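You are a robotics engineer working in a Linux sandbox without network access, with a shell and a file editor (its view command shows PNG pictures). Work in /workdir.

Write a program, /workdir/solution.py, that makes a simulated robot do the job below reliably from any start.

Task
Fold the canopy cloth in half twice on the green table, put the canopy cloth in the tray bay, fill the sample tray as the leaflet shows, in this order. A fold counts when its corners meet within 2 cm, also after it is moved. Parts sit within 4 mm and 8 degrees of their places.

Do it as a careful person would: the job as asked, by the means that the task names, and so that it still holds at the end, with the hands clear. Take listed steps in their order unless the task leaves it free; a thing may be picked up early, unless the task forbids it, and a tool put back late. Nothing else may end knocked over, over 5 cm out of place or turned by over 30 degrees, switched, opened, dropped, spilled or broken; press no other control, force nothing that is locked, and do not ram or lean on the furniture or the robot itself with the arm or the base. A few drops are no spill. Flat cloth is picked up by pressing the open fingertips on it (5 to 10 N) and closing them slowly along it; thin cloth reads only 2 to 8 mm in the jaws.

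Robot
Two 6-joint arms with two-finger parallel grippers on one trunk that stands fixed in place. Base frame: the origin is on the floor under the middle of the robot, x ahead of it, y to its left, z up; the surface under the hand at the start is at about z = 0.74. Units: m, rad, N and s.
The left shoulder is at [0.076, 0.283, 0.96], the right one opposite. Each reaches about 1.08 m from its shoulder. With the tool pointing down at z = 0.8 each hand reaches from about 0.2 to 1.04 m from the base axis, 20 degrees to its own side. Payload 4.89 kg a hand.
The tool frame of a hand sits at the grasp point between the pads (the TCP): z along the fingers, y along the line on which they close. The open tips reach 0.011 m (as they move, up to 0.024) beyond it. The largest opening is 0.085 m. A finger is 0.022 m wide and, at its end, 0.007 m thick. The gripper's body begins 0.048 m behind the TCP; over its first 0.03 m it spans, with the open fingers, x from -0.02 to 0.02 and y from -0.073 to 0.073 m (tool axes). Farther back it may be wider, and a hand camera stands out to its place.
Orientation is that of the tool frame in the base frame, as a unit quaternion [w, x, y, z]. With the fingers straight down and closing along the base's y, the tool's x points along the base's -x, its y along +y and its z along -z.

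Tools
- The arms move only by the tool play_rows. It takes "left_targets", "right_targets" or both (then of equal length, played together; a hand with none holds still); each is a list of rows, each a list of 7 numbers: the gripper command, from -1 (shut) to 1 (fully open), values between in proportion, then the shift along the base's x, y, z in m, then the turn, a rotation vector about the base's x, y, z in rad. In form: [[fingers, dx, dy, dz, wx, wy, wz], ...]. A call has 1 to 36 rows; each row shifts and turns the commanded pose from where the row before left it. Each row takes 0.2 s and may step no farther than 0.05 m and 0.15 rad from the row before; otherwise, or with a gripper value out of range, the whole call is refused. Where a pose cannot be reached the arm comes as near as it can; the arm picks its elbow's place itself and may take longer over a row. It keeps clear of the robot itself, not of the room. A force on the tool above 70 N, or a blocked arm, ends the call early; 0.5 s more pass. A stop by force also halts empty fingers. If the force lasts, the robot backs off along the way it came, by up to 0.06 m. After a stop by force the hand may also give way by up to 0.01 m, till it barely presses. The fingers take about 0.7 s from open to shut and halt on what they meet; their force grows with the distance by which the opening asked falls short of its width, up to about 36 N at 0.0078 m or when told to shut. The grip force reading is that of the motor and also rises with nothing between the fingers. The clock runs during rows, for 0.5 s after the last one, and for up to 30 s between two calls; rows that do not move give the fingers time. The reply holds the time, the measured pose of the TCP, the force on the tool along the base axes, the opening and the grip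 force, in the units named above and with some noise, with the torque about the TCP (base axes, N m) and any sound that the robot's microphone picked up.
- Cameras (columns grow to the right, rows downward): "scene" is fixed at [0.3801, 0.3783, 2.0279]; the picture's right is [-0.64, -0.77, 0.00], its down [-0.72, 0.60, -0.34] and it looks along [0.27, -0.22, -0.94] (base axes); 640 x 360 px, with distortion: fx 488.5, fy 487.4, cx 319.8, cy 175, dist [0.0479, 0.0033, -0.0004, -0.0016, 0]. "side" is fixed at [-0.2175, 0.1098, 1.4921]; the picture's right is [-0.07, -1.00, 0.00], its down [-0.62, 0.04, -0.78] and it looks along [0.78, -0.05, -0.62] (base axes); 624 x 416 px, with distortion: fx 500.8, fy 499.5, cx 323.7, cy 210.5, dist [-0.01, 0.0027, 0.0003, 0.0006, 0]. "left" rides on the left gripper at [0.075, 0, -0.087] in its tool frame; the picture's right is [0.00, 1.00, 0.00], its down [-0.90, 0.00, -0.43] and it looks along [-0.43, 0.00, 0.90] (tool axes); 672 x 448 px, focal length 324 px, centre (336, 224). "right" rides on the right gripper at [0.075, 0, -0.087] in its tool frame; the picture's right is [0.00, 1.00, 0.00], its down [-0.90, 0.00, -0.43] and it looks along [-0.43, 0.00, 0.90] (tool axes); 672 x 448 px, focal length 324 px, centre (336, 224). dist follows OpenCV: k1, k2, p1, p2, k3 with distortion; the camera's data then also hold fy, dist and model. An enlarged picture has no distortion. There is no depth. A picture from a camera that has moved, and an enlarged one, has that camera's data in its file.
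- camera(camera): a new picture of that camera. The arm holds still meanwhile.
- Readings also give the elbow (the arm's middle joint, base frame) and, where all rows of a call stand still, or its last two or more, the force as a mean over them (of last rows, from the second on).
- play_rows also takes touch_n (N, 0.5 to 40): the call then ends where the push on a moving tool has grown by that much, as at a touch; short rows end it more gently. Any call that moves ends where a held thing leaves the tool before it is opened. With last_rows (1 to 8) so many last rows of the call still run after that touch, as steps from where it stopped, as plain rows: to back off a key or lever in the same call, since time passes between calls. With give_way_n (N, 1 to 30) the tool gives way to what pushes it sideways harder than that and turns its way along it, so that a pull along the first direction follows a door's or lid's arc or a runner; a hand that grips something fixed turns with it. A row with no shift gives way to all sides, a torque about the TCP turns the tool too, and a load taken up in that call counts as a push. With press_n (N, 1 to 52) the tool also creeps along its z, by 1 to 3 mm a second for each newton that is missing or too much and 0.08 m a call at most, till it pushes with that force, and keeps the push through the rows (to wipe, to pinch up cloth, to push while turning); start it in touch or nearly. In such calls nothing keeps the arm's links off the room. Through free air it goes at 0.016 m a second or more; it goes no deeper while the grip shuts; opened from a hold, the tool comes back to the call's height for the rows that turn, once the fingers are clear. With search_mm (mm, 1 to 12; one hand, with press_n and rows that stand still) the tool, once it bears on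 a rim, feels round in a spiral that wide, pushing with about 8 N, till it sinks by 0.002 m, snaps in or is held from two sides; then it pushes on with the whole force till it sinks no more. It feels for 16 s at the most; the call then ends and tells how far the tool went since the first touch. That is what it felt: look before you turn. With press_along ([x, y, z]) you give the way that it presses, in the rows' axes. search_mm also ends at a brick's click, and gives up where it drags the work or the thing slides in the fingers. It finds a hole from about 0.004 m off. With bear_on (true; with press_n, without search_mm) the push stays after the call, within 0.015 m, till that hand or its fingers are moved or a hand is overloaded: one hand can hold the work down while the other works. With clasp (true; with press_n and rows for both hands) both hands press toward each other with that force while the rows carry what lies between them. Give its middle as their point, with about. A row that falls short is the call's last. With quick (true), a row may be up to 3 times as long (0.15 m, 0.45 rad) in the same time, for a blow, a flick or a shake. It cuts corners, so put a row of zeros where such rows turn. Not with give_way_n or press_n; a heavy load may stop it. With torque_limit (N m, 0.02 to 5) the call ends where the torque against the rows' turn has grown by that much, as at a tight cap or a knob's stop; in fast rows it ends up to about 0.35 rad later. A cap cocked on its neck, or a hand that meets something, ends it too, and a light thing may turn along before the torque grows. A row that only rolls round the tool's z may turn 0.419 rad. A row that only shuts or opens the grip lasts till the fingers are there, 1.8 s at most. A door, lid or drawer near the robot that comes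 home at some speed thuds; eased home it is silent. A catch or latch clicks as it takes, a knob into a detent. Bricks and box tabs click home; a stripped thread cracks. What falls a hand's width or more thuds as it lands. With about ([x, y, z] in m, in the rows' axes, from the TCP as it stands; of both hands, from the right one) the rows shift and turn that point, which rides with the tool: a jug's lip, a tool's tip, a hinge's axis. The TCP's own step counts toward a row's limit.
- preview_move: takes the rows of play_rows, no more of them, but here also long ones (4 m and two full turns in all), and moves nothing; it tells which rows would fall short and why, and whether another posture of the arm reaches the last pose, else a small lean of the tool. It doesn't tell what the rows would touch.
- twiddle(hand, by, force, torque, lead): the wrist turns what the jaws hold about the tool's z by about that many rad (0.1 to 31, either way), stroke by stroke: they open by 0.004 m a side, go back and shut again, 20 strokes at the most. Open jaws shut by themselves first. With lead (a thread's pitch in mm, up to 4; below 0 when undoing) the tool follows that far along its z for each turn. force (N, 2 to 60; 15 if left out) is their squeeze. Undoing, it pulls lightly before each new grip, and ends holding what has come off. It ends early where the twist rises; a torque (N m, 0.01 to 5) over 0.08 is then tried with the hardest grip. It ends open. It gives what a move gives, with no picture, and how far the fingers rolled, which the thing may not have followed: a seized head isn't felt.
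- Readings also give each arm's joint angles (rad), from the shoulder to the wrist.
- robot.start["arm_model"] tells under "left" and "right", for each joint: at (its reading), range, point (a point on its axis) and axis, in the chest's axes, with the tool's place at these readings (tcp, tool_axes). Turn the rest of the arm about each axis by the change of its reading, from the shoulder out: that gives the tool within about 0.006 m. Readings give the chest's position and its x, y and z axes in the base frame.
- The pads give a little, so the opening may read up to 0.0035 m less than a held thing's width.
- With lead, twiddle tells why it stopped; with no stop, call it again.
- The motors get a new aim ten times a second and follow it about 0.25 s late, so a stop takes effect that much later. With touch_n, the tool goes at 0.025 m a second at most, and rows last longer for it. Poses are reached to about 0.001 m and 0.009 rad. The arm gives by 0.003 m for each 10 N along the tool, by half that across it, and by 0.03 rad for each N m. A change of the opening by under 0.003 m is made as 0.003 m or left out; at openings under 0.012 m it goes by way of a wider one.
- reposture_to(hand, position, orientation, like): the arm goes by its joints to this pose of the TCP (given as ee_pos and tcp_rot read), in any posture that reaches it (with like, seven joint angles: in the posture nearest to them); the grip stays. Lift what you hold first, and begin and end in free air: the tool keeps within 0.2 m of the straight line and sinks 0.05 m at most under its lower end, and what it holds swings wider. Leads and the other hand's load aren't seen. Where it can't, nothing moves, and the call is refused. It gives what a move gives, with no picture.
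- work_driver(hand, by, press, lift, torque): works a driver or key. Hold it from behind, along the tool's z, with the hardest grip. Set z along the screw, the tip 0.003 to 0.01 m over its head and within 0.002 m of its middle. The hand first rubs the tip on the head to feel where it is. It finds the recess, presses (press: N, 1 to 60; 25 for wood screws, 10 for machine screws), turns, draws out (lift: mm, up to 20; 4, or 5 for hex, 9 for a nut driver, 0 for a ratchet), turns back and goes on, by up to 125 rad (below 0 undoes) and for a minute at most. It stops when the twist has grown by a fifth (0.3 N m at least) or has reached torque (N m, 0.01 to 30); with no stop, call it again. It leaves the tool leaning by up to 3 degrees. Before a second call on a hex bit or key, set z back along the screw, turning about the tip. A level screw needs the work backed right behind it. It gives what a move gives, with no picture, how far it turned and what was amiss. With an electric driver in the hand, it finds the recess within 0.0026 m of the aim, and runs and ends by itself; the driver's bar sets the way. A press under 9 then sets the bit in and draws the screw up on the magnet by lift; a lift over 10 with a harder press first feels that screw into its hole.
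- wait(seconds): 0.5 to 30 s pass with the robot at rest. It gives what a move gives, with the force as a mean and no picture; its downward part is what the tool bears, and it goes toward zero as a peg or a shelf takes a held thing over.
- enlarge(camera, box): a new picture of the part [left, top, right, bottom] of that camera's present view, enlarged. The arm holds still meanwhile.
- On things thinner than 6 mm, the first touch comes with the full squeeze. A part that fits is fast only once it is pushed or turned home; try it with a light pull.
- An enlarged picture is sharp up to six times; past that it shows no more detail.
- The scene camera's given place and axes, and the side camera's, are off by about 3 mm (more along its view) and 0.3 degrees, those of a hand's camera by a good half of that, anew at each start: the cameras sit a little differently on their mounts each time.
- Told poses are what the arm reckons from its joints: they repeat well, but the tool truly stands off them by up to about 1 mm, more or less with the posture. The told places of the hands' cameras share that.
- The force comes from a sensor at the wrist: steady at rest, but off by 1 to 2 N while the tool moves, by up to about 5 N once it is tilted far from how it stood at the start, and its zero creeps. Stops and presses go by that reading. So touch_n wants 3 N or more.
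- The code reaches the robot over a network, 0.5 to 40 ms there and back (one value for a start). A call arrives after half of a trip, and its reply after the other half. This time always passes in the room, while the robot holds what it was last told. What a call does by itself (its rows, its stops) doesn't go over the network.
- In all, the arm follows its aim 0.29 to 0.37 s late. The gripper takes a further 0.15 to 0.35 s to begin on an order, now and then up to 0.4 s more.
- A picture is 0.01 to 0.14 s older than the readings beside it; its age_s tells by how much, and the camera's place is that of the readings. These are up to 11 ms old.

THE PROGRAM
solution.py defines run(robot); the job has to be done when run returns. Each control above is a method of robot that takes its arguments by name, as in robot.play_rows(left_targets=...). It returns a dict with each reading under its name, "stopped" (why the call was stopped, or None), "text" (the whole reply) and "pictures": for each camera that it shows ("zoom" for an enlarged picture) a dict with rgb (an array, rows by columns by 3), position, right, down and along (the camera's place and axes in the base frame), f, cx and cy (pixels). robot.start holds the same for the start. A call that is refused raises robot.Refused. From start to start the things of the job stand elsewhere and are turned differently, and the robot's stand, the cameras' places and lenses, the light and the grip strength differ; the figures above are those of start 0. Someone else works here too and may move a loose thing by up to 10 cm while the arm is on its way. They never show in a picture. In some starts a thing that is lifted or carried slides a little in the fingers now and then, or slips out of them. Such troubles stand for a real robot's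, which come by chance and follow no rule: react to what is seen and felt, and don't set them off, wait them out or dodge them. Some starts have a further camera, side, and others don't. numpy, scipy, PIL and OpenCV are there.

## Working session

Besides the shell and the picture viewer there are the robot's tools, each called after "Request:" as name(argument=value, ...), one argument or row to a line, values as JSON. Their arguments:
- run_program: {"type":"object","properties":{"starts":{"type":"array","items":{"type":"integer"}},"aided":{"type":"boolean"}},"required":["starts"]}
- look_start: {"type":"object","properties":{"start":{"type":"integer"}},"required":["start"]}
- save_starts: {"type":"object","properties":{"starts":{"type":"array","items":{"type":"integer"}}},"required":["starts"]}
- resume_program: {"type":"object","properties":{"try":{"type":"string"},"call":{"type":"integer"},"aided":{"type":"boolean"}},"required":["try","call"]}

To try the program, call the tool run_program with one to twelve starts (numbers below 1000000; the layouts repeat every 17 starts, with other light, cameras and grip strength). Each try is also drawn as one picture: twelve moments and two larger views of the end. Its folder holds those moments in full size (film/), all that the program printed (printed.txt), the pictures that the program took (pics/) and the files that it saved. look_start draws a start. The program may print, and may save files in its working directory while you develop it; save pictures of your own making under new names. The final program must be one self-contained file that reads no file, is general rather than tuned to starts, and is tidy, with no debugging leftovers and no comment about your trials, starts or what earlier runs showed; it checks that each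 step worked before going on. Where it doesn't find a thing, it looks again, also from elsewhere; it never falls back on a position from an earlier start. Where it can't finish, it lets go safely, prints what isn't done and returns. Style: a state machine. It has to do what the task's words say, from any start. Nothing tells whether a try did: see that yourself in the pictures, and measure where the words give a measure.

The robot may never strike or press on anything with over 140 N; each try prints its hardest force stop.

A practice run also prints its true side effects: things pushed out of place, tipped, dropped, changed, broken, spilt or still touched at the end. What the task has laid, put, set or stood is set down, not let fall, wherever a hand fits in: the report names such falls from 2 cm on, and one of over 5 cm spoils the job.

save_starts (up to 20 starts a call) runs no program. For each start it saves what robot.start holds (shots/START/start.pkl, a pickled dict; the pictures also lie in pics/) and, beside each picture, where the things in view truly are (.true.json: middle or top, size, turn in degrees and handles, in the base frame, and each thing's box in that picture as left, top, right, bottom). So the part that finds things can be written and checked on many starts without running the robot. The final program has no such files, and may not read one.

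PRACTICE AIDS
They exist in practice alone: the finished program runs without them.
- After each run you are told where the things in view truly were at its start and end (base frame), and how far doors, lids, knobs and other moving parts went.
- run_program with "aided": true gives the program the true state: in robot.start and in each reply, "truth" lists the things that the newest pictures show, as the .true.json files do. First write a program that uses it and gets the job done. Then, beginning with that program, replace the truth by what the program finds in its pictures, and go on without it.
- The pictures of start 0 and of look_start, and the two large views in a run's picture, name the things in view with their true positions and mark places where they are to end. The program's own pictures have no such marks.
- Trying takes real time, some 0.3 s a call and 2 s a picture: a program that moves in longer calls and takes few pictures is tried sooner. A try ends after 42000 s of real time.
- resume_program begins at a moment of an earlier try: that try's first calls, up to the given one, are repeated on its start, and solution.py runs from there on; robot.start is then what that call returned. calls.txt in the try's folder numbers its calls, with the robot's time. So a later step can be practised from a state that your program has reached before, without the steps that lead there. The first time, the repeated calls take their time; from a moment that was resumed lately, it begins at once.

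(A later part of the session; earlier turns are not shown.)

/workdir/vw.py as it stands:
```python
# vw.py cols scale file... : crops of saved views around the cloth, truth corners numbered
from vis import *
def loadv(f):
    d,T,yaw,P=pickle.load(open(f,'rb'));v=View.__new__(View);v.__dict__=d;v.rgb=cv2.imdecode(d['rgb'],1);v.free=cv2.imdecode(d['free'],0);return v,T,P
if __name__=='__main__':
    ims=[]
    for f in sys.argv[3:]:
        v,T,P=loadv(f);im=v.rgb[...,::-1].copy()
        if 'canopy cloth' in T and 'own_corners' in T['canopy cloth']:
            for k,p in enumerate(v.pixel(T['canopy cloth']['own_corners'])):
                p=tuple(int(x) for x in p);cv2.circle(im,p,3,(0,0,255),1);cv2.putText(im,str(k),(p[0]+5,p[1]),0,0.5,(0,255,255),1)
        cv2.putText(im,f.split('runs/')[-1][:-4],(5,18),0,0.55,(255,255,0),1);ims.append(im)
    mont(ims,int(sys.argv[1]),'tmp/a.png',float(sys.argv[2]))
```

Request:
run_program(
  starts=[954,955,956,957,958,959,960,961,962,963,964,965],
  aided=true,
)

```text
start 954: the program ran to its end; ended at 373 s after 192 calls; force stops 0; side effects: none; picture: runs/060_start954/film.png
truly, at the start (base frame, m): canopy cloth middle [0.812, 0.187, 0.758], its own corners [[0.752, 0.297, 0.741], [0.803, 0.202, 0.741], [0.852, 0.158, 0.744], [0.78, 0.227, 0.777]], 22% lying open; green table top [0.94, 0.11, 0.74], turned -90.0 degrees; tray bay top [0.914, -0.115, 0.745], turned -90.0 degrees; red sample handle middle [0.966, -0.293, 0.779], turned 33.0 degrees; black sample handle middle [1.069, -0.321, 0.779], turned 177.0 degrees; blue sample handle middle [0.992, -0.394, 0.779], turned 81.0 degrees; yellow sample handle middle [0.712, -0.414, 0.779], turned 16.0 degrees; black sample runner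 middle [0.806, -0.362, 0.762], turned 131.0 degrees; white sample runner middle [0.638, -0.364, 0.762], turned -137.0 degrees; brown sample knob middle [0.685, -0.295, 0.759], turned -52.0 degrees; pink sample knob middle [0.755, -0.285, 0.759], turned 39.0 degrees; brown sample ferrule middle [0.883, -0.44, 0.767], turned 124.0 degrees; gold sample ferrule middle [0.872, -0.396, 0.767], turned -61.0 degrees; silver sample finial middle [0.906, -0.305, 0.755], turned 160.0 degrees; teal sample finial middle [0.809, -0.268, 0.755], turned 100.0 degrees; sample tray middle [0.822, -0.115, 0.752], turned -90.0 degrees
truly, at the end (base frame, m): canopy cloth middle [0.916, -0.111, 0.748], its own corners [[0.851, -0.043, 0.749], [0.851, -0.042, 0.748], [0.851, -0.042, 0.747], [0.853, -0.042, 0.746]], 26% lying open; green table top [0.94, 0.11, 0.74], turned -90.0 degrees; tray bay top [0.914, -0.115, 0.745], turned -90.0 degrees; red sample handle middle [0.966, -0.293, 0.779], turned 33.0 degrees; black sample handle middle [1.069, -0.321, 0.779], turned 177.0 degrees; blue sample handle middle [0.992, -0.394, 0.779], turned 81.0 degrees; yellow sample handle middle [0.712, -0.414, 0.779], turned 16.0 degrees; black sample runner middle [0.806, -0.362, 0.762], turned 131.0 degrees; white sample runner middle [0.638, -0.364, 0.762], turned -137.0 degrees; brown sample knob middle [0.685, -0.295, 0.759], turned -52.0 degrees; pink sample knob middle [0.755, -0.285, 0.759], turned 39.0 degrees; brown sample ferrule middle [0.883, -0.44, 0.767], turned 124.0 degrees; gold sample ferrule middle [0.872, -0.396, 0.767], turned -61.0 degrees; silver sample finial middle [0.906, -0.305, 0.755], turned 160.0 degrees; teal sample finial middle [0.809, -0.268, 0.755], turned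 100.0 degrees; sample tray middle [0.822, -0.115, 0.752], turned -90.0 degrees
0.22 s 0.23 s 0.23 P1 0.42 s 0.48 s 0.48 P2 1.01/3,3,0,3 SQ-9 1.02/2,3,0,3 h1=2.8(2) h3=3.6(3) fold_once 0.51 [5,9,284] B4.5,1.5 e 0.50 [4,11,280] fold_again 0.26 [2,2,5] pat_packet 0.26 [2,2,5] B5.0 e 0.25 [2,2,9] stow 0.27 [1,1,4] B3.7

start 955: the program ran to its end; ended at 618 s after 302 calls; force stops 0; side effects: none; picture: runs/060_start955/film.png
truly, at the start (base frame, m): canopy cloth middle [0.868, 0.273, 0.752], its own corners [[0.827, 0.409, 0.743], [0.867, 0.327, 0.741], [0.903, 0.246, 0.741], [0.921, 0.265, 0.761]], 36% lying open; green table top [0.919, 0.156, 0.74], turned -135.0 degrees; tray bay top [0.742, 0.015, 0.745], turned -135.0 degrees; red sample handle middle [0.436, -0.109, 0.779], turned -149.0 degrees; black sample handle middle [0.537, -0.058, 0.779], turned 105.0 degrees; blue sample handle middle [0.568, -0.255, 0.779], turned -21.0 degrees; yellow sample handle middle [0.533, -0.187, 0.779], turned 52.0 degrees; black sample runner middle [0.779, -0.248, 0.762], turned -97.0 degrees; white sample runner middle [0.529, 0.018, 0.762], turned -133.0 degrees; brown sample knob middle [0.472, -0.025, 0.759], turned -128.0 degrees; pink sample knob middle [0.382, 0.075, 0.759], turned -99.0 degrees; brown sample ferrule middle [0.618, -0.184, 0.767], turned 167.0 degrees; gold sample ferrule middle [0.712, -0.276, 0.767], turned -55.0 degrees; silver sample finial middle [0.639, -0.102, 0.755], turned 86.0 degrees; teal sample finial middle [0.36, 0.016, 0.755], turned -103.0 degrees; sample tray middle [0.677, 0.08, 0.752], turned -135.0 degrees
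truly, at the end (base frame, m): canopy cloth middle [0.749, 0.011, 0.749], its own corners [[0.754, 0.102, 0.746], [0.75, 0.105, 0.746], [0.742, 0.11, 0.746], [0.746, 0.108, 0.747]], 26% lying open; green table top [0.919, 0.156, 0.74], turned -135.0 degrees; tray bay top [0.742, 0.015, 0.745], turned -135.0 degrees; red sample handle middle [0.436, -0.109, 0.779], turned -149.0 degrees; black sample handle middle [0.537, -0.058, 0.779], turned 105.0 degrees; blue sample handle middle [0.568, -0.255, 0.779], turned -21.0 degrees; yellow sample handle middle [0.533, -0.187, 0.779], turned 52.0 degrees; black sample runner middle [0.779, -0.248, 0.762], turned -97.0 degrees; white sample runner middle [0.529, 0.018, 0.762], turned -133.0 degrees; brown sample knob middle [0.472, -0.025, 0.759], turned -128.0 degrees; pink sample knob middle [0.382, 0.075, 0.759], turned -99.0 degrees; brown sample ferrule middle [0.618, -0.184, 0.767], turned 167.0 degrees; gold sample ferrule middle [0.712, -0.276, 0.767], turned -55.0 degrees; silver sample finial middle [0.639, -0.102, 0.755], turned 86.0 degrees; teal sample finial middle [0.36, 0.016, 0.755], turned -103.0 degrees; sample tray middle [0.677, 0.08, 0.752], turned -135.0 degrees
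0.36 P2 0.60 s 0.60 s 0.61 P2 0.57 s 0.51 P2 0.59 s 0.60 P2 0.93/4,0,10,27 e2 0.96/4,0,2,28 e3 0.95/3,1,2,29 FLIP 0.60 [55,79,285] P2 1.00/1,1,7,4 e2 1.01/1,1,2,4 SQ6 1.03/1,0,1,3 h1=2.5(2) h3=1.3(1) fold_once 0.51 [3,5,287] B3.0,2.4 e 0.51 [3,4,286] fold_again 0.26 [1,3,5] pat_packet 0.26 [1,2,5] B3.4 e 0.25 [4,6,14] stow 0.28 [5,5,14] B3.9

start 956: the program ran to its end; ended at 1358 s after 637 calls; force stops 0; side effects: none; picture: runs/060_start956/film.png
truly, at the start (base frame, m): canopy cloth middle [0.858, 0.253, 0.755], its own corners [[0.74, 0.301, 0.741], [0.836, 0.264, 0.741], [0.899, 0.257, 0.741], [0.844, 0.281, 0.77]], 27% lying open; green table top [0.94, 0.16, 0.74], turned -90.0 degrees; tray bay top [0.914, -0.065, 0.745], turned -90.0 degrees; red sample handle middle [0.857, -0.322, 0.779], turned -37.0 degrees; black sample handle middle [1.063, -0.157, 0.779], turned 148.0 degrees; blue sample handle middle [0.742, -0.381, 0.779], turned 125.0 degrees; yellow sample handle middle [0.929, -0.382, 0.779], turned -118.0 degrees; black sample runner middle [0.982, -0.219, 0.762], turned 32.0 degrees; white sample runner middle [0.779, -0.315, 0.762], turned -169.0 degrees; brown sample knob middle [0.716, -0.232, 0.759], turned -177.0 degrees; pink sample knob middle [0.665, -0.333, 0.759], turned 16.0 degrees; brown sample ferrule middle [1.042, -0.29, 0.767], turned -124.0 degrees; gold sample ferrule middle [0.769, -0.25, 0.767], turned 169.0 degrees; silver sample finial middle [0.663, -0.227, 0.755], turned 139.0 degrees; teal sample finial middle [0.928, -0.304, 0.755], turned -151.0 degrees; sample tray middle [0.822, -0.065, 0.752], turned -90.0 degrees
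truly, at the end (base frame, m): canopy cloth middle [0.912, -0.07, 0.751], its own corners [[0.841, -0.124, 0.746], [0.851, -0.136, 0.751], [0.84, -0.139, 0.747], [0.841, -0.125, 0.748]], 25% lying open; green table top [0.94, 0.16, 0.74], turned -90.0 degrees; tray bay top [0.914, -0.065, 0.745], turned -90.0 degrees; red sample handle middle [0.857, -0.322, 0.779], turned -37.0 degrees; black sample handle middle [1.063, -0.157, 0.779], turned 148.0 degrees; blue sample handle middle [0.742, -0.381, 0.779], turned 125.0 degrees; yellow sample handle middle [0.929, -0.382, 0.779], turned -118.0 degrees; black sample runner middle [0.982, -0.219, 0.762], turned 32.0 degrees; white sample runner middle [0.779, -0.315, 0.762], turned -169.0 degrees; pink sample knob middle [0.665, -0.333, 0.759], turned 16.0 degrees; brown sample ferrule middle [1.042, -0.29, 0.767], turned -124.0 degrees; gold sample ferrule middle [0.769, -0.25, 0.767], turned 169.0 degrees; silver sample finial middle [0.663, -0.227, 0.755], turned 139.0 degrees; teal sample finial middle [0.928, -0.304, 0.755], turned -151.0 degrees; sample tray middle [0.822, -0.065, 0.752], turned -90.0 degrees; leaflet middle [1.157, 0.112, 0.873], turned -90.0 degrees
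0.28 s 0.29 P2 0.59 s 0.53 P2 0.69 s 0.60 P2 1.01/2,6,4,4 SQ-7 1.02/2,5,3,3 h0=1.7(1) h2=3.3(1) fold_once 0.51 [2,5,283] B3.1,2.8 e 0.48 [2,4,276] fold_again 0.29 [6,7,178] 0.29 s 0.32 s 0.31 P1 0.44 s 0.46 P2 0.42 s 0.40 P2 0.48 s 0.48 P2 0.54 s 0.54 P2 0.97/20,3,5b,3 e0 0.98/6,2,5b,5 FLIP 0.63 [71,72,296] P2 0.99/2,3,3,5 h0=4.8(4) h2=2.4(1) fold_once 0.51 [4,7,281] B2.4,3.4 e 0.51 [3,9,276] fold_again 0.27 [3,4,14] pat_packet 0.28 [3,7,20] undo_fold miss 0.35 s 0.37 P2 0.47 s 0.46 P2 0.94/5,5b,9,5n e2 0.95/5,5b,4,6n FLIP 0.63 [71,73,297] P2 0.99/3,2,4,6 SQ-17 0.99/2,2,4,5 h0=6.8(7) h2=3.7(1) fold_once 0.50 [7,8,284] B3.0,2.6 e 0.50 [5,9,277] fold_again 0.27 [2,9,11] pat_packet 0.27 [1,8,11] B3.1 e 0.27 [9,10,15] stow 0.27 [2,12,16] B2.1

start 957: the program ran to its end; ended at 1758 s after 811 calls; force stops 0; side effects: none; picture: runs/060_start957/film.png
truly, at the start (base frame, m): canopy cloth middle [0.959, 0.318, 0.757], its own corners [[0.966, 0.44, 0.755], [0.948, 0.347, 0.74], [0.988, 0.199, 0.741], [1.022, 0.279, 0.741]], 25% lying open; green table top [0.919, 0.226, 0.74], turned -135.0 degrees; tray bay top [0.742, 0.086, 0.745], turned -135.0 degrees; red sample handle middle [0.66, -0.118, 0.779], turned -19.0 degrees; black sample handle middle [0.615, -0.228, 0.779], turned -118.0 degrees; blue sample handle middle [0.512, -0.061, 0.779], turned 170.0 degrees; yellow sample handle middle [0.813, -0.202, 0.779], turned 166.0 degrees; black sample runner middle [0.685, -0.054, 0.762], turned -63.0 degrees; white sample runner middle [0.337, 0.037, 0.762], turned 76.0 degrees; brown sample knob middle [0.436, 0.164, 0.759], turned 157.0 degrees; pink sample knob middle [0.475, 0.019, 0.759], turned -177.0 degrees; brown sample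 ferrule middle [0.77, -0.122, 0.767], turned 119.0 degrees; gold sample ferrule middle [0.62, -0.052, 0.767], turned 113.0 degrees; silver sample finial middle [0.557, 0.025, 0.755], turned -83.0 degrees; teal sample finial middle [0.543, 0.08, 0.755], turned -37.0 degrees; sample tray middle [0.677, 0.151, 0.752], turned -135.0 degrees
truly, at the end (base frame, m): canopy cloth middle [0.745, 0.091, 0.749], its own corners [[0.749, 0.185, 0.746], [0.747, 0.185, 0.753], [0.737, 0.186, 0.749], [0.747, 0.166, 0.751]], 26% lying open; green table top [0.919, 0.226, 0.74], turned -135.0 degrees; tray bay top [0.742, 0.085, 0.745], turned -135.0 degrees; red sample handle middle [0.66, -0.118, 0.779], turned -19.0 degrees; black sample handle middle [0.615, -0.228, 0.779], turned -118.0 degrees; blue sample handle middle [0.512, -0.061, 0.779], turned 170.0 degrees; yellow sample handle middle [0.813, -0.202, 0.779], turned 166.0 degrees; black sample runner middle [0.685, -0.054, 0.762], turned -63.0 degrees; white sample runner middle [0.337, 0.037, 0.762], turned 76.0 degrees; brown sample knob middle [0.436, 0.164, 0.759], turned 157.0 degrees; pink sample knob middle [0.475, 0.019, 0.759], turned -177.0 degrees; brown sample ferrule middle [0.77, -0.122, 0.767], turned 119.0 degrees; gold sample ferrule middle [0.62, -0.052, 0.767], turned 113.0 degrees; silver sample finial middle [0.557, 0.025, 0.755], turned -83.0 degrees; teal sample finial middle [0.543, 0.08, 0.755], turned -37.0 degrees; sample tray middle [0.677, 0.151, 0.752], turned -135.0 degrees
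0.25 s 0.26 P2 0.49 s 0.41 s 0.45 miss 0.45 P2 0.66 s 0.50 s 0.59 P2 0.38 s 0.41 P2 0.81 s 0.66 P2 0.96/4,26,12n,2 e1 0.95/4,30n,13n,2 c 0.84 s 0.56 s 0.59 P2 0.97/12n,12n,2,2 e0 0.96/8n,13n,2,2 e1 0.95/9nb,11n,3,2 r1 0.95/9nb,11n,3,3 b1 0.91/8nb,15n,2,2 c 0.91/8nb,10n,2,2 FLIP 0.62 [75,96,304] P2 0.97/4,3,8n,7nb e2 0.97/3,3,6n,8nb e3 0.98/4,3,5n,5n FLIP 0.61 [69,77,305] P2 0.96/10n,8n,6,2 e0 0.96/9nb,8n,6,2 FLIP 0.63 [71,99,308] P2 0.98/3,5,4n,4n FLIP 0.62 [68,72,300] P2 0.96/9nb,7n,10,2 e0 0.96/9nb,8n,10,2 e2 0.98/9nb,8n,1,1 r0 0.98/8n,7n,1,2 o0 0.98/8n,7n,1,2 FLIP 0.64 [67,100,306] P2 0.97/4,3,8n,8nb FLIP 0.64 [75,76,294] P2 0.96/9nb,9n,6b,2 e0 0.96/4nb,8n,6b,2 FLIP 0.61 [70,91,301] P2 0.98/3,4,10n,4n FLIP 0.62 [72,78,297] P2 0.95/7n,8n,6b,3 FLIP 0.60 [69,77,296] P2 0.95/4,4,19n,14n e2 0.97/4,5,6n,13n e3 0.97/4,5,7n,13n r3 0.97/3,4,6n,14n b3 0.99/4,4,7n,9 o3 0.99/4,4,6n,7 SQ11 0.99/4,4,6n,8 SQ14 0.99/4,4,6n,7 SQ14 0.99/4,4,7n,7 h1=0.9(1) h3=9.7(10) fold_once 0.50 [9,21,282] B1.6,2.5 e 0.50 [8,22,284] fold_again 0.26 [8,11,20] pat_packet 0.26 [6,10,24] B6.4 e 0.25 [6,17,28] stow 0.27 [8,11,21] pat_in_bay 0.27 [7,11,22] B8.3

start 958: the program ran to its end; ended at 440 s after 224 calls; force stops 0; side effects: none; picture: runs/060_start958/film.png
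truly, at the start (base frame, m): canopy cloth middle [0.784, 0.128, 0.756], its own corners [[0.689, 0.23, 0.755], [0.759, 0.154, 0.741], [0.863, 0.104, 0.741], [0.861, 0.183, 0.741]], 30% lying open; green table top [0.94, 0.06, 0.74], turned -90.0 degrees; tray bay top [0.914, -0.165, 0.745], turned -90.0 degrees; red sample handle middle [0.823, -0.316, 0.779], turned 77.0 degrees; black sample handle middle [0.977, -0.372, 0.779], turned 117.0 degrees; blue sample handle middle [1.109, -0.384, 0.779], turned 71.0 degrees; yellow sample handle middle [0.832, -0.481, 0.779], turned 143.0 degrees; black sample runner middle [0.872, -0.379, 0.762], turned -173.0 degrees; white sample runner middle [0.627, -0.341, 0.762], turned 176.0 degrees; brown sample knob middle [0.725, -0.351, 0.759], turned 71.0 degrees; pink sample knob middle [1.009, -0.44, 0.759], turned 51.0 degrees; brown sample ferrule middle [0.643, -0.446, 0.767], turned 158.0 degrees; gold sample ferrule middle [0.763, -0.453, 0.767], turned -124.0 degrees; silver sample finial middle [0.788, -0.394, 0.755], turned 73.0 degrees; teal sample finial middle [1.04, -0.327, 0.755], turned -17.0 degrees; sample tray middle [0.822, -0.165, 0.752], turned -90.0 degrees
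truly, at the end (base frame, m): canopy cloth middle [0.911, -0.159, 0.748], its own corners [[0.837, -0.099, 0.754], [0.839, -0.098, 0.747], [0.84, -0.098, 0.746], [0.842, -0.09, 0.751]], 26% lying open; green table top [0.94, 0.06, 0.74], turned -90.0 degrees; tray bay top [0.914, -0.165, 0.745], turned -90.0 degrees; red sample handle middle [0.823, -0.316, 0.779], turned 77.0 degrees; black sample handle middle [0.977, -0.372, 0.779], turned 117.0 degrees; blue sample handle middle [1.109, -0.384, 0.779], turned 71.0 degrees; yellow sample handle middle [0.832, -0.481, 0.779], turned 143.0 degrees; black sample runner middle [0.872, -0.379, 0.762], turned -173.0 degrees; white sample runner middle [0.627, -0.341, 0.762], turned 176.0 degrees; brown sample knob middle [0.725, -0.351, 0.759], turned 71.0 degrees; pink sample knob middle [1.009, -0.44, 0.759], turned 51.0 degrees; brown sample ferrule middle [0.643, -0.446, 0.767], turned 158.0 degrees; gold sample ferrule middle [0.763, -0.453, 0.767], turned -124.0 degrees; silver sample finial middle [0.788, -0.394, 0.755], turned 73.0 degrees; teal sample finial middle [1.04, -0.327, 0.755], turned -17.0 degrees; sample tray middle [0.822, -0.165, 0.752], turned -90.0 degrees
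0.29 s 0.31 s 0.31 P1 0.55 s 0.59 P2 0.63 s 0.62 P2 0.97/8n,8b,2,7 e1 0.99/8n,4,2,4 SQ-13 1.01/7n,3,2,4 h1=2.5(2) h3=0.4(1) fold_once 0.51 [3,7,285] B3.3,3.5 e 0.50 [4,7,280] fold_again 0.27 [2,9,17] pat_packet 0.27 [1,8,13] B5.8 e 0.27 [2,9,19] stow 0.28 [2,8,12] pat_in_bay 0.28 [1,7,11] B6.0

start 959: the program ran to its end; ended at 481 s after 249 calls; force stops 0; side effects: none; picture: runs/060_start959/film.png
truly, at the start (base frame, m): canopy cloth middle [0.867, 0.306, 0.755], its own corners [[0.902, 0.443, 0.752], [0.865, 0.335, 0.741], [0.891, 0.23, 0.741], [0.977, 0.305, 0.741]], 32% lying open; green table top [0.919, 0.156, 0.74], turned -135.0 degrees; tray bay top [0.742, 0.015, 0.745], turned -135.0 degrees; red sample handle middle [0.583, -0.14, 0.779], turned 33.0 degrees; black sample handle middle [0.636, -0.096, 0.779], turned -8.0 degrees; blue sample handle middle [0.667, -0.209, 0.779], turned 162.0 degrees; yellow sample handle middle [0.746, -0.257, 0.779], turned 125.0 degrees; black sample runner middle [0.532, -0.21, 0.762], turned 45.0 degrees; white sample runner middle [0.423, 0.084, 0.762], turned 35.0 degrees; brown sample knob middle [0.376, 0.043, 0.759], turned 165.0 degrees; pink sample knob middle [0.449, -0.109, 0.759], turned -178.0 degrees; brown sample ferrule middle [0.528, -0.104, 0.767], turned -115.0 degrees; gold sample ferrule middle [0.548, -0.023, 0.767], turned 74.0 degrees; silver sample finial middle [0.387, -0.033, 0.755], turned 16.0 degrees; teal sample finial middle [0.505, 0.055, 0.755], turned -88.0 degrees; sample tray middle [0.677, 0.08, 0.752], turned -135.0 degrees
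truly, at the end (base frame, m): canopy cloth middle [0.743, 0.021, 0.749], its own corners [[0.742, 0.113, 0.751], [0.74, 0.114, 0.752], [0.733, 0.114, 0.746], [0.734, 0.116, 0.746]], 26% lying open; green table top [0.919, 0.156, 0.74], turned -135.0 degrees; tray bay top [0.742, 0.015, 0.745], turned -135.0 degrees; red sample handle middle [0.583, -0.14, 0.779], turned 33.0 degrees; black sample handle middle [0.636, -0.096, 0.779], turned -8.0 degrees; blue sample handle middle [0.667, -0.209, 0.779], turned 162.0 degrees; yellow sample handle middle [0.746, -0.257, 0.779], turned 125.0 degrees; black sample runner middle [0.532, -0.21, 0.762], turned 45.0 degrees; white sample runner middle [0.423, 0.084, 0.762], turned 35.0 degrees; brown sample knob middle [0.376, 0.043, 0.759], turned 165.0 degrees; pink sample knob middle [0.449, -0.109, 0.759], turned -178.0 degrees; brown sample ferrule middle [0.528, -0.104, 0.767], turned -115.0 degrees; gold sample ferrule middle [0.548, -0.023, 0.767], turned 74.0 degrees; silver sample finial middle [0.387, -0.033, 0.755], turned 16.0 degrees; teal sample finial middle [0.505, 0.055, 0.755], turned -88.0 degrees; leaflet middle [0.962, -0.073, 0.873], turned -136.0 degrees
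0.31 P2 0.77 s 0.59 P2 0.99/6,5,2n,12n e3 0.99/5,5,2n,12n r3 0.99/5,5,2n,12n b3 0.99/6,5,2n,10n o3 0.99/5,4,2n,10n FLIP 0.63 [72,72,288] P2 0.98/9n,2,3,6 e0 0.98/13n,2,2,5 r0 0.97/13n,2,3,5 b0 0.98/7n,2,3,5 h1=1.4(1) h3=1.1(1) fold_once 0.49 [3,8,282] B2.8,3.4 e 0.48 [4,11,280] fold_again 0.25 [2,3,9] pat_packet 0.25 [3,5,6] B4.0 e 0.25 [5,8,17] stow 0.26 [3,7,16] pat_in_bay 0.26 [2,2,10] B6.6

start 960: the program ran to its end; ended at 556 s after 279 calls; force stops 0; side effects: none; picture: runs/060_start960/film.png
truly, at the start (base frame, m): canopy cloth middle [0.855, 0.336, 0.754], its own corners [[0.868, 0.47, 0.755], [0.853, 0.372, 0.741], [0.878, 0.284, 0.741], [0.919, 0.327, 0.755]], 29% lying open; green table top [0.919, 0.156, 0.74], turned -135.0 degrees; tray bay top [0.742, 0.015, 0.745], turned -135.0 degrees; red sample handle middle [0.655, -0.324, 0.779], turned 114.0 degrees; black sample handle middle [0.508, -0.145, 0.779], turned -13.0 degrees; blue sample handle middle [0.468, -0.042, 0.779], turned 61.0 degrees; yellow sample handle middle [0.598, -0.061, 0.779], turned 39.0 degrees; black sample runner middle [0.548, 0.004, 0.762], turned -20.0 degrees; white sample runner middle [0.448, 0.106, 0.762], turned -155.0 degrees; brown sample knob middle [0.417, 0.032, 0.759], turned 147.0 degrees; pink sample knob middle [0.638, -0.147, 0.759], turned -177.0 degrees; brown sample ferrule middle [0.351, 0.026, 0.767], turned -139.0 degrees; gold sample ferrule middle [0.4, -0.088, 0.767], turned 138.0 degrees; silver sample finial middle [0.43, -0.128, 0.755], turned -17.0 degrees; teal sample finial middle [0.56, -0.109, 0.755], turned 6.0 degrees; sample tray middle [0.677, 0.08, 0.752], turned -135.0 degrees
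truly, at the end (base frame, m): canopy cloth middle [0.741, 0.011, 0.749], its own corners [[0.654, 0.024, 0.746], [0.646, 0.011, 0.754], [0.644, 0.013, 0.755], [0.645, 0.016, 0.749]], 25% lying open; green table top [0.919, 0.156, 0.74], turned -135.0 degrees; tray bay top [0.742, 0.015, 0.745], turned -135.0 degrees; red sample handle middle [0.655, -0.324, 0.779], turned 114.0 degrees; black sample handle middle [0.508, -0.145, 0.779], turned -13.0 degrees; blue sample handle middle [0.468, -0.042, 0.779], turned 61.0 degrees; yellow sample handle middle [0.598, -0.061, 0.779], turned 39.0 degrees; black sample runner middle [0.548, 0.004, 0.762], turned -20.0 degrees; white sample runner middle [0.448, 0.106, 0.762], turned -155.0 degrees; brown sample knob middle [0.417, 0.032, 0.759], turned 147.0 degrees; pink sample knob middle [0.638, -0.147, 0.759], turned -177.0 degrees; brown sample ferrule middle [0.351, 0.026, 0.767], turned -139.0 degrees; gold sample ferrule middle [0.4, -0.088, 0.767], turned 138.0 degrees; silver sample finial middle [0.43, -0.128, 0.755], turned -17.0 degrees; teal sample finial middle [0.56, -0.109, 0.755], turned 6.0 degrees; leaflet middle [0.91, -0.154, 0.873], turned -132.0 degrees
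0.28 s 0.32 P2 0.59 s 0.51 s 0.46 P2 0.91/7n,21,33n,5b c 0.94/7n,21,5n,4 e0 0.94/7n,21,5n,5 e1 0.95/7n,11,6n,4 r1 0.96/8n,5,5n,4 SQ13 0.99/6n,6,2,4 SQ8 0.97/5n,6,2,4 h1=17.1(18) h3=2.6(1) FLIP 0.62 [67,75,290] P2 0.97/5,2,5,5n SQ-11 0.98/2,2,3,7n h0=2.9(2) h2=1.4(1) fold_once 0.51 [4,9,288] B4.7,3.0 e 0.49 [4,9,278] fold_again 0.26 [3,6,12] pat_packet 0.26 [2,3,13] B3.6 e 0.26 [2,7,23] stow 0.27 [3,7,17] B2.2

start 961: the program ran to its end; ended at 585 s after 297 calls; force stops 0; side effects: none; picture: runs/060_start961/film.png
truly, at the start (base frame, m): canopy cloth middle [0.917, 0.247, 0.755], its own corners [[0.877, 0.364, 0.755], [0.899, 0.278, 0.741], [0.953, 0.126, 0.741], [1.012, 0.238, 0.741]], 29% lying open; green table top [0.919, 0.156, 0.74], turned -135.0 degrees; tray bay top [0.742, 0.015, 0.745], turned -135.0 degrees; red sample handle middle [0.675, -0.166, 0.779], turned -134.0 degrees; black sample handle middle [0.786, -0.304, 0.779], turned -126.0 degrees; blue sample handle middle [0.548, -0.143, 0.779], turned 45.0 degrees; yellow sample handle middle [0.682, -0.312, 0.779], turned 18.0 degrees; black sample runner middle [0.515, -0.036, 0.762], turned -27.0 degrees; white sample runner middle [0.473, -0.081, 0.762], turned -171.0 degrees; brown sample knob middle [0.417, -0.028, 0.759], turned 170.0 degrees; pink sample knob middle [0.48, 0.009, 0.759], turned -156.0 degrees; brown sample ferrule middle [0.4, 0.069, 0.767], turned -177.0 degrees; gold sample ferrule middle [0.569, -0.007, 0.767], turned -11.0 degrees; silver sample finial middle [0.603, -0.234, 0.755], turned -169.0 degrees; teal sample finial middle [0.566, -0.085, 0.755], turned -45.0 degrees; sample tray middle [0.677, 0.08, 0.752], turned -135.0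 degrees
truly, at the end (base frame, m): canopy cloth middle [0.745, 0.017, 0.749], its own corners [[0.741, 0.111, 0.746], [0.742, 0.113, 0.753], [0.746, 0.109, 0.746], [0.738, 0.113, 0.746]], 25% lying open; green table top [0.919, 0.156, 0.74], turned -135.0 degrees; tray bay top [0.742, 0.015, 0.745], turned -135.0 degrees; red sample handle middle [0.675, -0.166, 0.779], turned -134.0 degrees; black sample handle middle [0.786, -0.304, 0.779], turned -126.0 degrees; blue sample handle middle [0.548, -0.143, 0.779], turned 45.0 degrees; yellow sample handle middle [0.682, -0.312, 0.779], turned 18.0 degrees; black sample runner middle [0.515, -0.036, 0.762], turned -27.0 degrees; white sample runner middle [0.473, -0.081, 0.762], turned -171.0 degrees; brown sample knob middle [0.417, -0.028, 0.759], turned 170.0 degrees; pink sample knob middle [0.48, 0.009, 0.759], turned -156.0 degrees; brown sample ferrule middle [0.4, 0.069, 0.767], turned -177.0 degrees; gold sample ferrule middle [0.569, -0.007, 0.767], turned -11.0 degrees; silver sample finial middle [0.603, -0.234, 0.755], turned -169.0 degrees; teal sample finial middle [0.566, -0.085, 0.755], turned -45.0 degrees; sample tray middle [0.677, 0.08, 0.752], turned -135.0 degrees
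0.29 P2 0.76 s 0.64 P2 0.97/7b,10,10,10 e0 0.99/2,10,10,10 e1 0.99/3,7,9,10 e2 1.00/3,8,3,10 e3 1.00/3,8,3,10 r3 1.00/3,7,3,10 b3 0.99/3,8,3,10 o1 1.00/3,4,3,10 o3 1.00/2,4,3,11 FLIP 0.61 [71,83,292] P2 0.99/12,2,12,4 e0 1.00/12,2,10,4 e2 1.00/12,1,4,4 r0 0.99/14,2,4,4 c 0.99/14,1,3,3 b0 1.00/12n,2,4,4 o0 1.00/9n,1,4,4 h1=1.5(1) h3=1.2(1) fold_once 0.51 [4,14,285] B2.0,1.4 e 0.50 [4,19,286] fold_again 0.26 [4,7,15] pat_packet 0.26 [2,4,8] B2.6 e 0.25 [1,5,14] stow 0.27 [4,7,14] pat_in_bay 0.27 [4,5,9] B3.3

start 962: the program ran to its end; ended at 587 s after 296 calls; force stops 0; side effects: none; picture: runs/060_start962/film.png
truly, at the start (base frame, m): canopy cloth middle [0.903, 0.193, 0.753], its own corners [[0.789, 0.271, 0.752], [0.871, 0.213, 0.741], [0.988, 0.176, 0.741], [1.012, 0.239, 0.741]], 32% lying open; green table top [0.94, 0.11, 0.74], turned -90.0 degrees; tray bay top [0.914, -0.115, 0.745], turned -90.0 degrees; red sample handle middle [0.819, -0.395, 0.779], turned 138.0 degrees; black sample handle middle [0.967, -0.445, 0.779], turned -94.0 degrees; blue sample handle middle [0.989, -0.307, 0.779], turned -140.0 degrees; yellow sample handle middle [1.104, -0.302, 0.779], turned 36.0 degrees; black sample runner middle [0.731, -0.279, 0.762], turned 95.0 degrees; white sample runner middle [0.615, -0.287, 0.762], turned 84.0 degrees; brown sample knob middle [0.692, -0.428, 0.759], turned -9.0 degrees; pink sample knob middle [0.906, -0.38, 0.759], turned 137.0 degrees; brown sample ferrule middle [0.907, -0.274, 0.767], turned 55.0 degrees; gold sample ferrule middle [0.759, -0.42, 0.767], turned -65.0 degrees; silver sample finial middle [0.702, -0.372, 0.755], turned -88.0 degrees; teal sample finial middle [0.638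, -0.379, 0.755], turned -31.0 degrees; sample tray middle [0.822, -0.115, 0.752], turned -90.0 degrees
truly, at the end (base frame, m): canopy cloth middle [0.913, -0.112, 0.75], its own corners [[0.849, -0.043, 0.747], [0.846, -0.046, 0.751], [0.84, -0.05, 0.747], [0.842, -0.049, 0.747]], 26% lying open; green table top [0.94, 0.11, 0.74], turned -90.0 degrees; tray bay top [0.914, -0.115, 0.745], turned -90.0 degrees; red sample handle middle [0.819, -0.395, 0.779], turned 138.0 degrees; black sample handle middle [0.967, -0.445, 0.779], turned -94.0 degrees; blue sample handle middle [0.989, -0.307, 0.779], turned -140.0 degrees; yellow sample handle middle [1.104, -0.302, 0.779], turned 36.0 degrees; black sample runner middle [0.731, -0.279, 0.762], turned 95.0 degrees; white sample runner middle [0.615, -0.287, 0.762], turned 84.0 degrees; brown sample knob middle [0.692, -0.428, 0.759], turned -9.0 degrees; pink sample knob middle [0.906, -0.38, 0.759], turned 137.0 degrees; brown sample ferrule middle [0.907, -0.274, 0.767], turned 55.0 degrees; gold sample ferrule middle [0.759, -0.42, 0.767], turned -65.0 degrees; silver sample finial middle [0.702, -0.372, 0.755], turned -88.0 degrees; teal sample finial middle [0.638, -0.379, 0.755], turned -31.0 degrees; sample tray middle [0.822, -0.115, 0.752], turned -90.0 degrees
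0.31 s 0.36 P2 0.81 s 0.68 s 0.70 P2 0.35 s 0.34 miss 0.35 P2 0.86/3,28,36n,3 e1 0.91/3,27,3nb,5 FLIP 0.59 [39,79,283] P2 0.96/3,2,17,6 e2 0.99/2,2,8n,4 h1=0.8(1) h3=1.0(1) fold_once 0.50 [5,19,283] B3.5,4.3 e 0.50 [6,20,283] fold_again 0.27 [3,4,17] pat_packet 0.26 [2,3,5] B4.0 e 0.26 [3,4,6] stow 0.27 [2,7,16] pat_in_bay 0.27 [2,6,11] B6.7

start 963: the program ran to its end; ended at 1749 s after 870 calls; force stops 0; side effects: none; picture: runs/060_start963/film.png
truly, at the start (base frame, m): canopy cloth middle [0.814, 0.281, 0.756], its own corners [[0.703, 0.323, 0.755], [0.779, 0.283, 0.741], [0.927, 0.242, 0.741], [0.862, 0.366, 0.741]], 29% lying open; green table top [0.94, 0.16, 0.74], turned -90.0 degrees; tray bay top [0.914, -0.065, 0.745], turned -90.0 degrees; red sample handle middle [0.827, -0.284, 0.779], turned -22.0 degrees; black sample handle middle [0.846, -0.395, 0.779], turned -105.0 degrees; blue sample handle middle [1.041, -0.317, 0.779], turned 147.0 degrees; yellow sample handle middle [0.737, -0.295, 0.779], turned 110.0 degrees; black sample runner middle [0.651, -0.222, 0.762], turned -122.0 degrees; white sample runner middle [0.69, -0.395, 0.762], turned -133.0 degrees; brown sample knob middle [0.743, -0.212, 0.759], turned 147.0 degrees; pink sample knob middle [0.763, -0.362, 0.759], turned 59.0 degrees; brown sample ferrule middle [1.084, -0.158, 0.767], turned 42.0 degrees; gold sample ferrule middle [0.89, -0.323, 0.767], turned 150.0 degrees; silver sample finial middle [0.972, -0.262, 0.755], turned 139.0 degrees; teal sample finial middle [0.947, -0.322, 0.755], turned -58.0 degrees; sample tray middle [0.822, -0.065, 0.752], turned -90.0 degrees
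truly, at the end (base frame, m): canopy cloth middle [0.914, -0.061, 0.75], its own corners [[0.842, -0.003, 0.756], [0.846, 0.002, 0.75], [0.844, 0.003, 0.746], [0.848, 0.005, 0.756]], 24% lying open; green table top [0.94, 0.16, 0.74], turned -90.0 degrees; tray bay top [0.914, -0.065, 0.745], turned -90.0 degrees; red sample handle middle [0.827, -0.284, 0.779], turned -22.0 degrees; black sample handle middle [0.846, -0.395, 0.779], turned -105.0 degrees; blue sample handle middle [1.041, -0.317, 0.779], turned 147.0 degrees; yellow sample handle middle [0.737, -0.295, 0.779], turned 110.0 degrees; black sample runner middle [0.651, -0.222, 0.762], turned -122.0 degrees; white sample runner middle [0.69, -0.395, 0.762], turned -133.0 degrees; brown sample knob middle [0.743, -0.212, 0.759], turned 147.0 degrees; pink sample knob middle [0.763, -0.362, 0.759], turned 59.0 degrees; brown sample ferrule middle [1.084, -0.158, 0.767], turned 42.0 degrees; gold sample ferrule middle [0.89, -0.323, 0.767], turned 150.0 degrees; silver sample finial middle [0.972, -0.262, 0.755], turned 139.0 degrees; teal sample finial middle [0.947, -0.322, 0.755], turned -58.0 degrees; sample tray middle [0.822, -0.065, 0.752], turned -90.0 degrees
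0.28 s 0.32 P2 0.60 s 0.55 P2 0.91/11,28,3,12n e0 0.93/10,26,4,12n e1 0.91/10,26,4,12n e3 0.92/10,25,4,9 r0 0.93/9b,24,4,10 r3 0.92/9b,24,3,10n b3 0.92/9b,24,3,10n o0 0.93/9b,24,4,10n o3 0.93/9b,24,3,9n FLIP 0.57 [64,69,274] miss 0.56 P2 0.91/6n,32,25,16 e1 0.91/8n,26,24,15 e2 0.99/8n,9b,3,15 c 0.99/7n,8b,3,16 e3 0.98/8n,9b,3,18 r1 1.00/7n,3,3,15 r3 1.00/8n,3,3,13 b3 1.00/7n,3,3,12 o3 1.01/8n,3,3,11 FLIP 0.64 [75,87,285] P2 0.99/10,2,3,9 e0 0.99/5,2,2,9 e3 0.99/5,2,3,11n r3 0.99/5,2,3,8 o3 1.00/5,2,3,8n SQ-13 1.00/4,2,3,8n h0=9.4(12) h2=4.3(3) FLIP 0.64 [68,70,284] P2 0.97/6n,2,4,19 e3 0.97/5n,3,5,18 r3 0.99/6n,2,4,16 b3 0.99/5n,2,4,18 o3 1.00/5n,2,4,16 FLIP 0.63 [72,85,290] miss 0.60 P2 0.98/14,3,3b,14n e0 0.99/11,3,3,14n e3 0.99/11,2,3,8n r0 0.99/10,2,3,8n b0 0.99/10,2,3,9n o0 0.99/9,2,3,8n SQ-15 0.98/9,3,3,7n h0=8.7(13) h2=5.3(4) fold_once 0.50 [4,14,273] B3.7,2.9 e 0.48 [6,15,268] fold_again 0.27 [10,11,20] pat_packet 0.27 [7,9,17] B8.6 undo_fold P1 0.36 s 0.37 P2 0.57 s 0.54 P2 0.85/26,14n,36,9n e0 0.96/23,12n,4n,3 e1 0.97/23,6n,3n,4 FLIP 0.63 [38,89,284] P2 0.95/2,4,16n,27n e2 0.97/2,4,10n,21n e3 0.99/2,4,10n,6 c 0.98/2,4,10n,5 r2 0.98/2,4,8n,6 SQ10 1.00/2,3,6n,5 h1=5.7(5) h3=5.8(4) fold_once 0.51 [8,9,284] B1.8,4.0 e 0.50 [7,12,284] fold_again 0.26 [5,8,17] pat_packet 0.26 [3,7,11] B2.7 e 0.25 [6,8,17] stow 0.26 [4,9,14] pat_in_bay 0.27 [5,7,12] B5.3

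start 964: the program ran to its end; ended at 1918 s after 917 calls; force stops 0; side effects: none; picture: runs/060_start964/film.png
truly, at the start (base frame, m): canopy cloth middle [0.837, 0.172, 0.753], its own corners [[0.78, 0.297, 0.753], [0.806, 0.197, 0.741], [0.887, 0.073, 0.741], [0.869, 0.187, 0.765]], 31% lying open; green table top [0.94, 0.06, 0.74], turned -90.0 degrees; tray bay top [0.914, -0.165, 0.745], turned -90.0 degrees; red sample handle middle [0.79, -0.483, 0.779], turned -53.0 degrees; black sample handle middle [0.905, -0.315, 0.779], turned -157.0 degrees; blue sample handle middle [1.102, -0.349, 0.779], turned -49.0 degrees; yellow sample handle middle [0.97, -0.39, 0.779], turned 118.0 degrees; black sample runner middle [0.792, -0.375, 0.762], turned -39.0 degrees; white sample runner middle [0.615, -0.352, 0.762], turned 117.0 degrees; brown sample knob middle [0.929, -0.466, 0.759], turned -140.0 degrees; pink sample knob middle [0.881, -0.391, 0.759], turned 56.0 degrees; brown sample ferrule middle [0.694, -0.347, 0.767], turned 80.0 degrees; gold sample ferrule middle [0.675, -0.397, 0.767], turned -44.0 degrees; silver sample finial middle [0.851, -0.504, 0.755], turned 174.0 degrees; teal sample finial middle [0.695, -0.439, 0.755], turned 96.0 degrees; sample tray middle [0.822, -0.165, 0.752], turned -90.0 degrees
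truly, at the end (base frame, m): canopy cloth middle [0.915, -0.16, 0.749], its own corners [[0.84, -0.101, 0.756], [0.852, -0.097, 0.75], [0.844, -0.099, 0.746], [0.847, -0.087, 0.753]], 26% lying open; green table top [0.94, 0.06, 0.74], turned -90.0 degrees; tray bay top [0.914, -0.165, 0.745], turned -90.0 degrees; red sample handle middle [0.79, -0.483, 0.779], turned -53.0 degrees; black sample handle middle [0.905, -0.315, 0.779], turned -157.0 degrees; blue sample handle middle [1.102, -0.349, 0.779], turned -49.0 degrees; yellow sample handle middle [0.97, -0.39, 0.779], turned 118.0 degrees; black sample runner middle [0.792, -0.375, 0.762], turned -39.0 degrees; white sample runner middle [0.615, -0.352, 0.762], turned 117.0 degrees; brown sample knob middle [0.929, -0.466, 0.759], turned -140.0 degrees; pink sample knob middle [0.881, -0.391, 0.759], turned 56.0 degrees; brown sample ferrule middle [0.694, -0.347, 0.767], turned 80.0 degrees; gold sample ferrule middle [0.675, -0.397, 0.767], turned -44.0 degrees; silver sample finial middle [0.851, -0.504, 0.755], turned 174.0 degrees; teal sample finial middle [0.695, -0.439, 0.755], turned 96.0 degrees; sample tray middle [0.822, -0.165, 0.752], turned -90.0 degrees
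0.31 s 0.36 P2 0.40 s 0.39 P2 0.42 s 0.44 P2 0.59 s 0.58 P2 0.95/1,4,4,14n e3 0.96/1,4,4,9n SQ-16 1.00/1,3,4,9n SQ-8 0.99/1,3,4,9n h0=2.8(1) h2=2.2(1) fold_once 0.51 [6,8,288] B4.6,5.5 e 0.50 [9,9,282] fold_again 0.26 [5,8,16] pat_packet 0.26 [1,8,18] B9.0 undo_fold P1 0.41 s 0.44 P2 0.56 s 0.53 P2 0.96/15n,3,5,17 e0 0.94/14n,4,5,17 c 0.95/16,4,5,17 e3 0.95/14n,3,5,18 r0 0.96/9n,3,5,17 r3 0.96/9n,3,5,18 b3 0.96/9n,3,5,17 o3 0.97/9n,3,5,17 FLIP 0.62 [69,92,285] P2 0.98/17,3,4,11n e0 0.99/10,3,4,10n e3 0.99/10,3,4,7n r0 1.00/4,3,4,8n h0=12.2(12) h2=2.4(1) FLIP 0.63 [72,72,287] P2 0.99/8n,2,4,6 h1=3.0(2) h3=2.0(1) fold_once 0.51 [6,8,282] B3.1,2.6 e 0.50 [7,10,272] e 0.50 [7,12,273] e 0.50 [6,11,270] e 0.50 [6,11,270] fold_again 0.26 [5,8,18] pat_packet 0.26 [4,8,18] B6.9 e 0.25 [6,13,21] stow 0.27 [7,11,25] pat_in_bay 0.27 [7,8,27] B10.9 undo_fold P1 0.31 s 0.32 P2 0.25 s 0.26 P2 0.58 s 0.56 P2 0.97/5,9n,4,4 SQ-8 0.99/9b,10n,4,4 e0 0.99/10,10n,3,4 r0 0.99/10,10n,4,3 b0 0.98/10,10n,4,3 o0 0.99/9b,10n,3,3 c 0.95/10,9n,4b,7 e3 0.97/10,10n,5b,3 FLIP 0.49 [59,69,273] s 0.49 P2 0.98/3,2,11n,9b e2 0.99/3,2,12,9b e3 1.00/3,2,11n,3 r2 0.99/3,3,12n,3 b2 0.99/3,2,12,3 c 0.98/3,2,11,3 c 0.98/3,3,12,3 c 0.97/3,3,11,3 o2 0.98/4,2,11,3 c 0.97/4,3,11,3 h1=2.3(1) h3=7.4(7) fold_once 0.49 [6,12,285] B3.7,6.0 e 0.48 [7,12,279] e 0.49 [8,11,278] fold_again 0.26 [4,11,23] pat_packet 0.27 [7,12,16] B4.6 e 0.27 [10,13,16] stow 0.28 [11,13,18] pat_in_bay 0.28 [9,11,16] B7.4

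start 965: the program ran to its end; ended at 1676 s after 766 calls; force stops 0; side effects: none; picture: runs/060_start965/film.png
truly, at the start (base frame, m): canopy cloth middle [0.786, 0.164, 0.755], its own corners [[0.693, 0.245, 0.75], [0.749, 0.183, 0.741], [0.86, 0.074, 0.741], [0.874, 0.229, 0.741]], 30% lying open; green table top [0.94, 0.11, 0.74], turned -90.0 degrees; tray bay top [0.914, -0.115, 0.745], turned -90.0 degrees; red sample handle middle [1.101, -0.281, 0.779], turned 7.0 degrees; black sample handle middle [0.761, -0.377, 0.779], turned -84.0 degrees; blue sample handle middle [0.839, -0.285, 0.779], turned -156.0 degrees; yellow sample handle middle [0.946, -0.316, 0.779], turned 156.0 degrees; black sample runner middle [0.92, -0.417, 0.762], turned 129.0 degrees; white sample runner middle [0.64, -0.269, 0.762], turned 38.0 degrees; brown sample knob middle [0.647, -0.419, 0.759], turned 22.0 degrees; pink sample knob middle [1.03, -0.317, 0.759], turned 139.0 degrees; brown sample ferrule middle [0.866, -0.45, 0.767], turned -27.0 degrees; gold sample ferrule middle [0.767, -0.455, 0.767], turned 173.0 degrees; silver sample finial middle [0.703, -0.287, 0.755], turned 145.0 degrees; teal sample finial middle [0.847, -0.367, 0.755], turned 15.0 degrees; sample tray middle [0.822, -0.115, 0.752], turned -90.0 degrees
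truly, at the end (base frame, m): canopy cloth middle [0.911, -0.109, 0.749], its own corners [[0.836, -0.052, 0.755], [0.841, -0.05, 0.753], [0.844, -0.047, 0.748], [0.843, -0.044, 0.755]], 26% lying open; green table top [0.94, 0.11, 0.74], turned -90.0 degrees; tray bay top [0.914, -0.115, 0.745], turned -90.0 degrees; red sample handle middle [1.101, -0.281, 0.779], turned 7.0 degrees; black sample handle middle [0.761, -0.377, 0.779], turned -84.0 degrees; blue sample handle middle [0.839, -0.285, 0.779], turned -156.0 degrees; yellow sample handle middle [0.946, -0.316, 0.779], turned 156.0 degrees; black sample runner middle [0.92, -0.417, 0.762], turned 129.0 degrees; white sample runner middle [0.64, -0.269, 0.762], turned 38.0 degrees; brown sample knob middle [0.647, -0.419, 0.759], turned 22.0 degrees; pink sample knob middle [1.03, -0.317, 0.759], turned 139.0 degrees; brown sample ferrule middle [0.866, -0.45, 0.767], turned -27.0 degrees; gold sample ferrule middle [0.767, -0.455, 0.767], turned 173.0 degrees; silver sample finial middle [0.703, -0.287, 0.755], turned 145.0 degrees; teal sample finial middle [0.847, -0.367, 0.755], turned 15.0 degrees; sample tray middle [0.822, -0.115, 0.752], turned -90.0 degrees
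0.29 s 0.46 s 0.48 P2 0.60 s 0.57 P2 0.93/33,8n,48n,3 s 0.69 P2 0.42 s 0.41 P2 0.74 s 0.71 P2 0.49 P2 0.55 s 0.52 P2 0.88/35,9n,44n,15n P2 0.86/34,54,21n,5 e0 0.88/6,55,21n,3 e1 0.85/6,54,24n,4 c 0.81 s 0.63 P2 0.91/8n,21n,6,5b e1 0.94/9n,14n,7,4b c 0.92/10n,12,8,4b e0 0.93/9n,12,7,4 e2 0.93/9n,13,6,4b r1 0.96/9n,10,6,4 c 0.93/9n,11,7,4b b1 0.93/9n,10,7,4b o1 0.94/8n,8b,7,5b o2 0.94/8n,9b,6,5b FLIP 0.62 [67,69,293] P2 0.97/3,3,4,8n SQ-21 1.00/2,3,4,5n SQ-9 0.99/3,3,5,5n h0=2.6(1) h2=2.8(1) fold_once 0.50 [1,17,281] B5.6,3.5 e 0.50 [1,26,280] fold_again 0.27 [2,6,13] pat_packet 0.28 [2,13,16] B7.4 undo_fold P1 0.46 s 0.46 s 0.53 P2 0.54 s 0.52 s 0.61 P2 0.60 s 0.60 P2 0.97/2,4,8b,8n e2 0.97/2,3,9b,8n r2 0.97/2,3,8b,8n o2 0.97/2,3,4b,7n FLIP 0.59 [69,79,292] P2 0.97/11n,2,5,5 e0 0.97/8n,3,5,5 SQ8 0.99/6n,2,5,4 h1=6.1(5) h3=1.5(1) fold_once 0.50 [6,7,280] B4.8,4.9 e 0.50 [6,8,276] fold_again 0.26 [7,9,20] pat_packet 0.27 [5,8,16] B5.9 e 0.27 [7,9,20] stow 0.27 [6,8,13] pat_in_bay 0.27 [6,7,12] B8.0
```

```bash
cd /workdir && cp -r src src_060 && cat pkv.py && python pkv.py -inspect_bay 250 7 '060*'
```

```text
# pkv.py TAG size scale run... : crops at the free corner of each packet
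from vw import *
import glob
globals().update(load_src('a_base.py','b_scene.py','c_sheet.py'))
ims=[]
tag=sys.argv[1];px=int(sys.argv[2]);cols=int(sys.argv[3])
for pat in sys.argv[4:]:
  for run in sorted(glob.glob('runs/'+pat)):
    S=sorted(glob.glob(run+'/snap_*%s.pkl'%tag),key=lambda f:int(f.split('snap_')[1].split('_')[0]))
    for f in S:
        n=f.split('snap_')[1].split('_')[0];v=loadv(glob.glob(run+'/view_%s_*.pkl'%n)[0])[0];d=pickle.load(open(f,'rb'))[0]
        o=d['outline'];c=(o.min(0)+o.max(0))/2;r=.088;G=Grid(c-r,c+r,2*r/(px+2))
        im=np.uint8(v.sample(G.points(.004),v.rgb.astype(np.float32)))[::-1,:,::-1][:px,:px];im=np.uint8(255*(im/255)**.75).copy();cv2.putText(im,run[-3:]+' '+n,(5,15),0,.5,(0,255,255),1);ims.append(im)
mont(ims,cols,'tmp/a.png',1)
```

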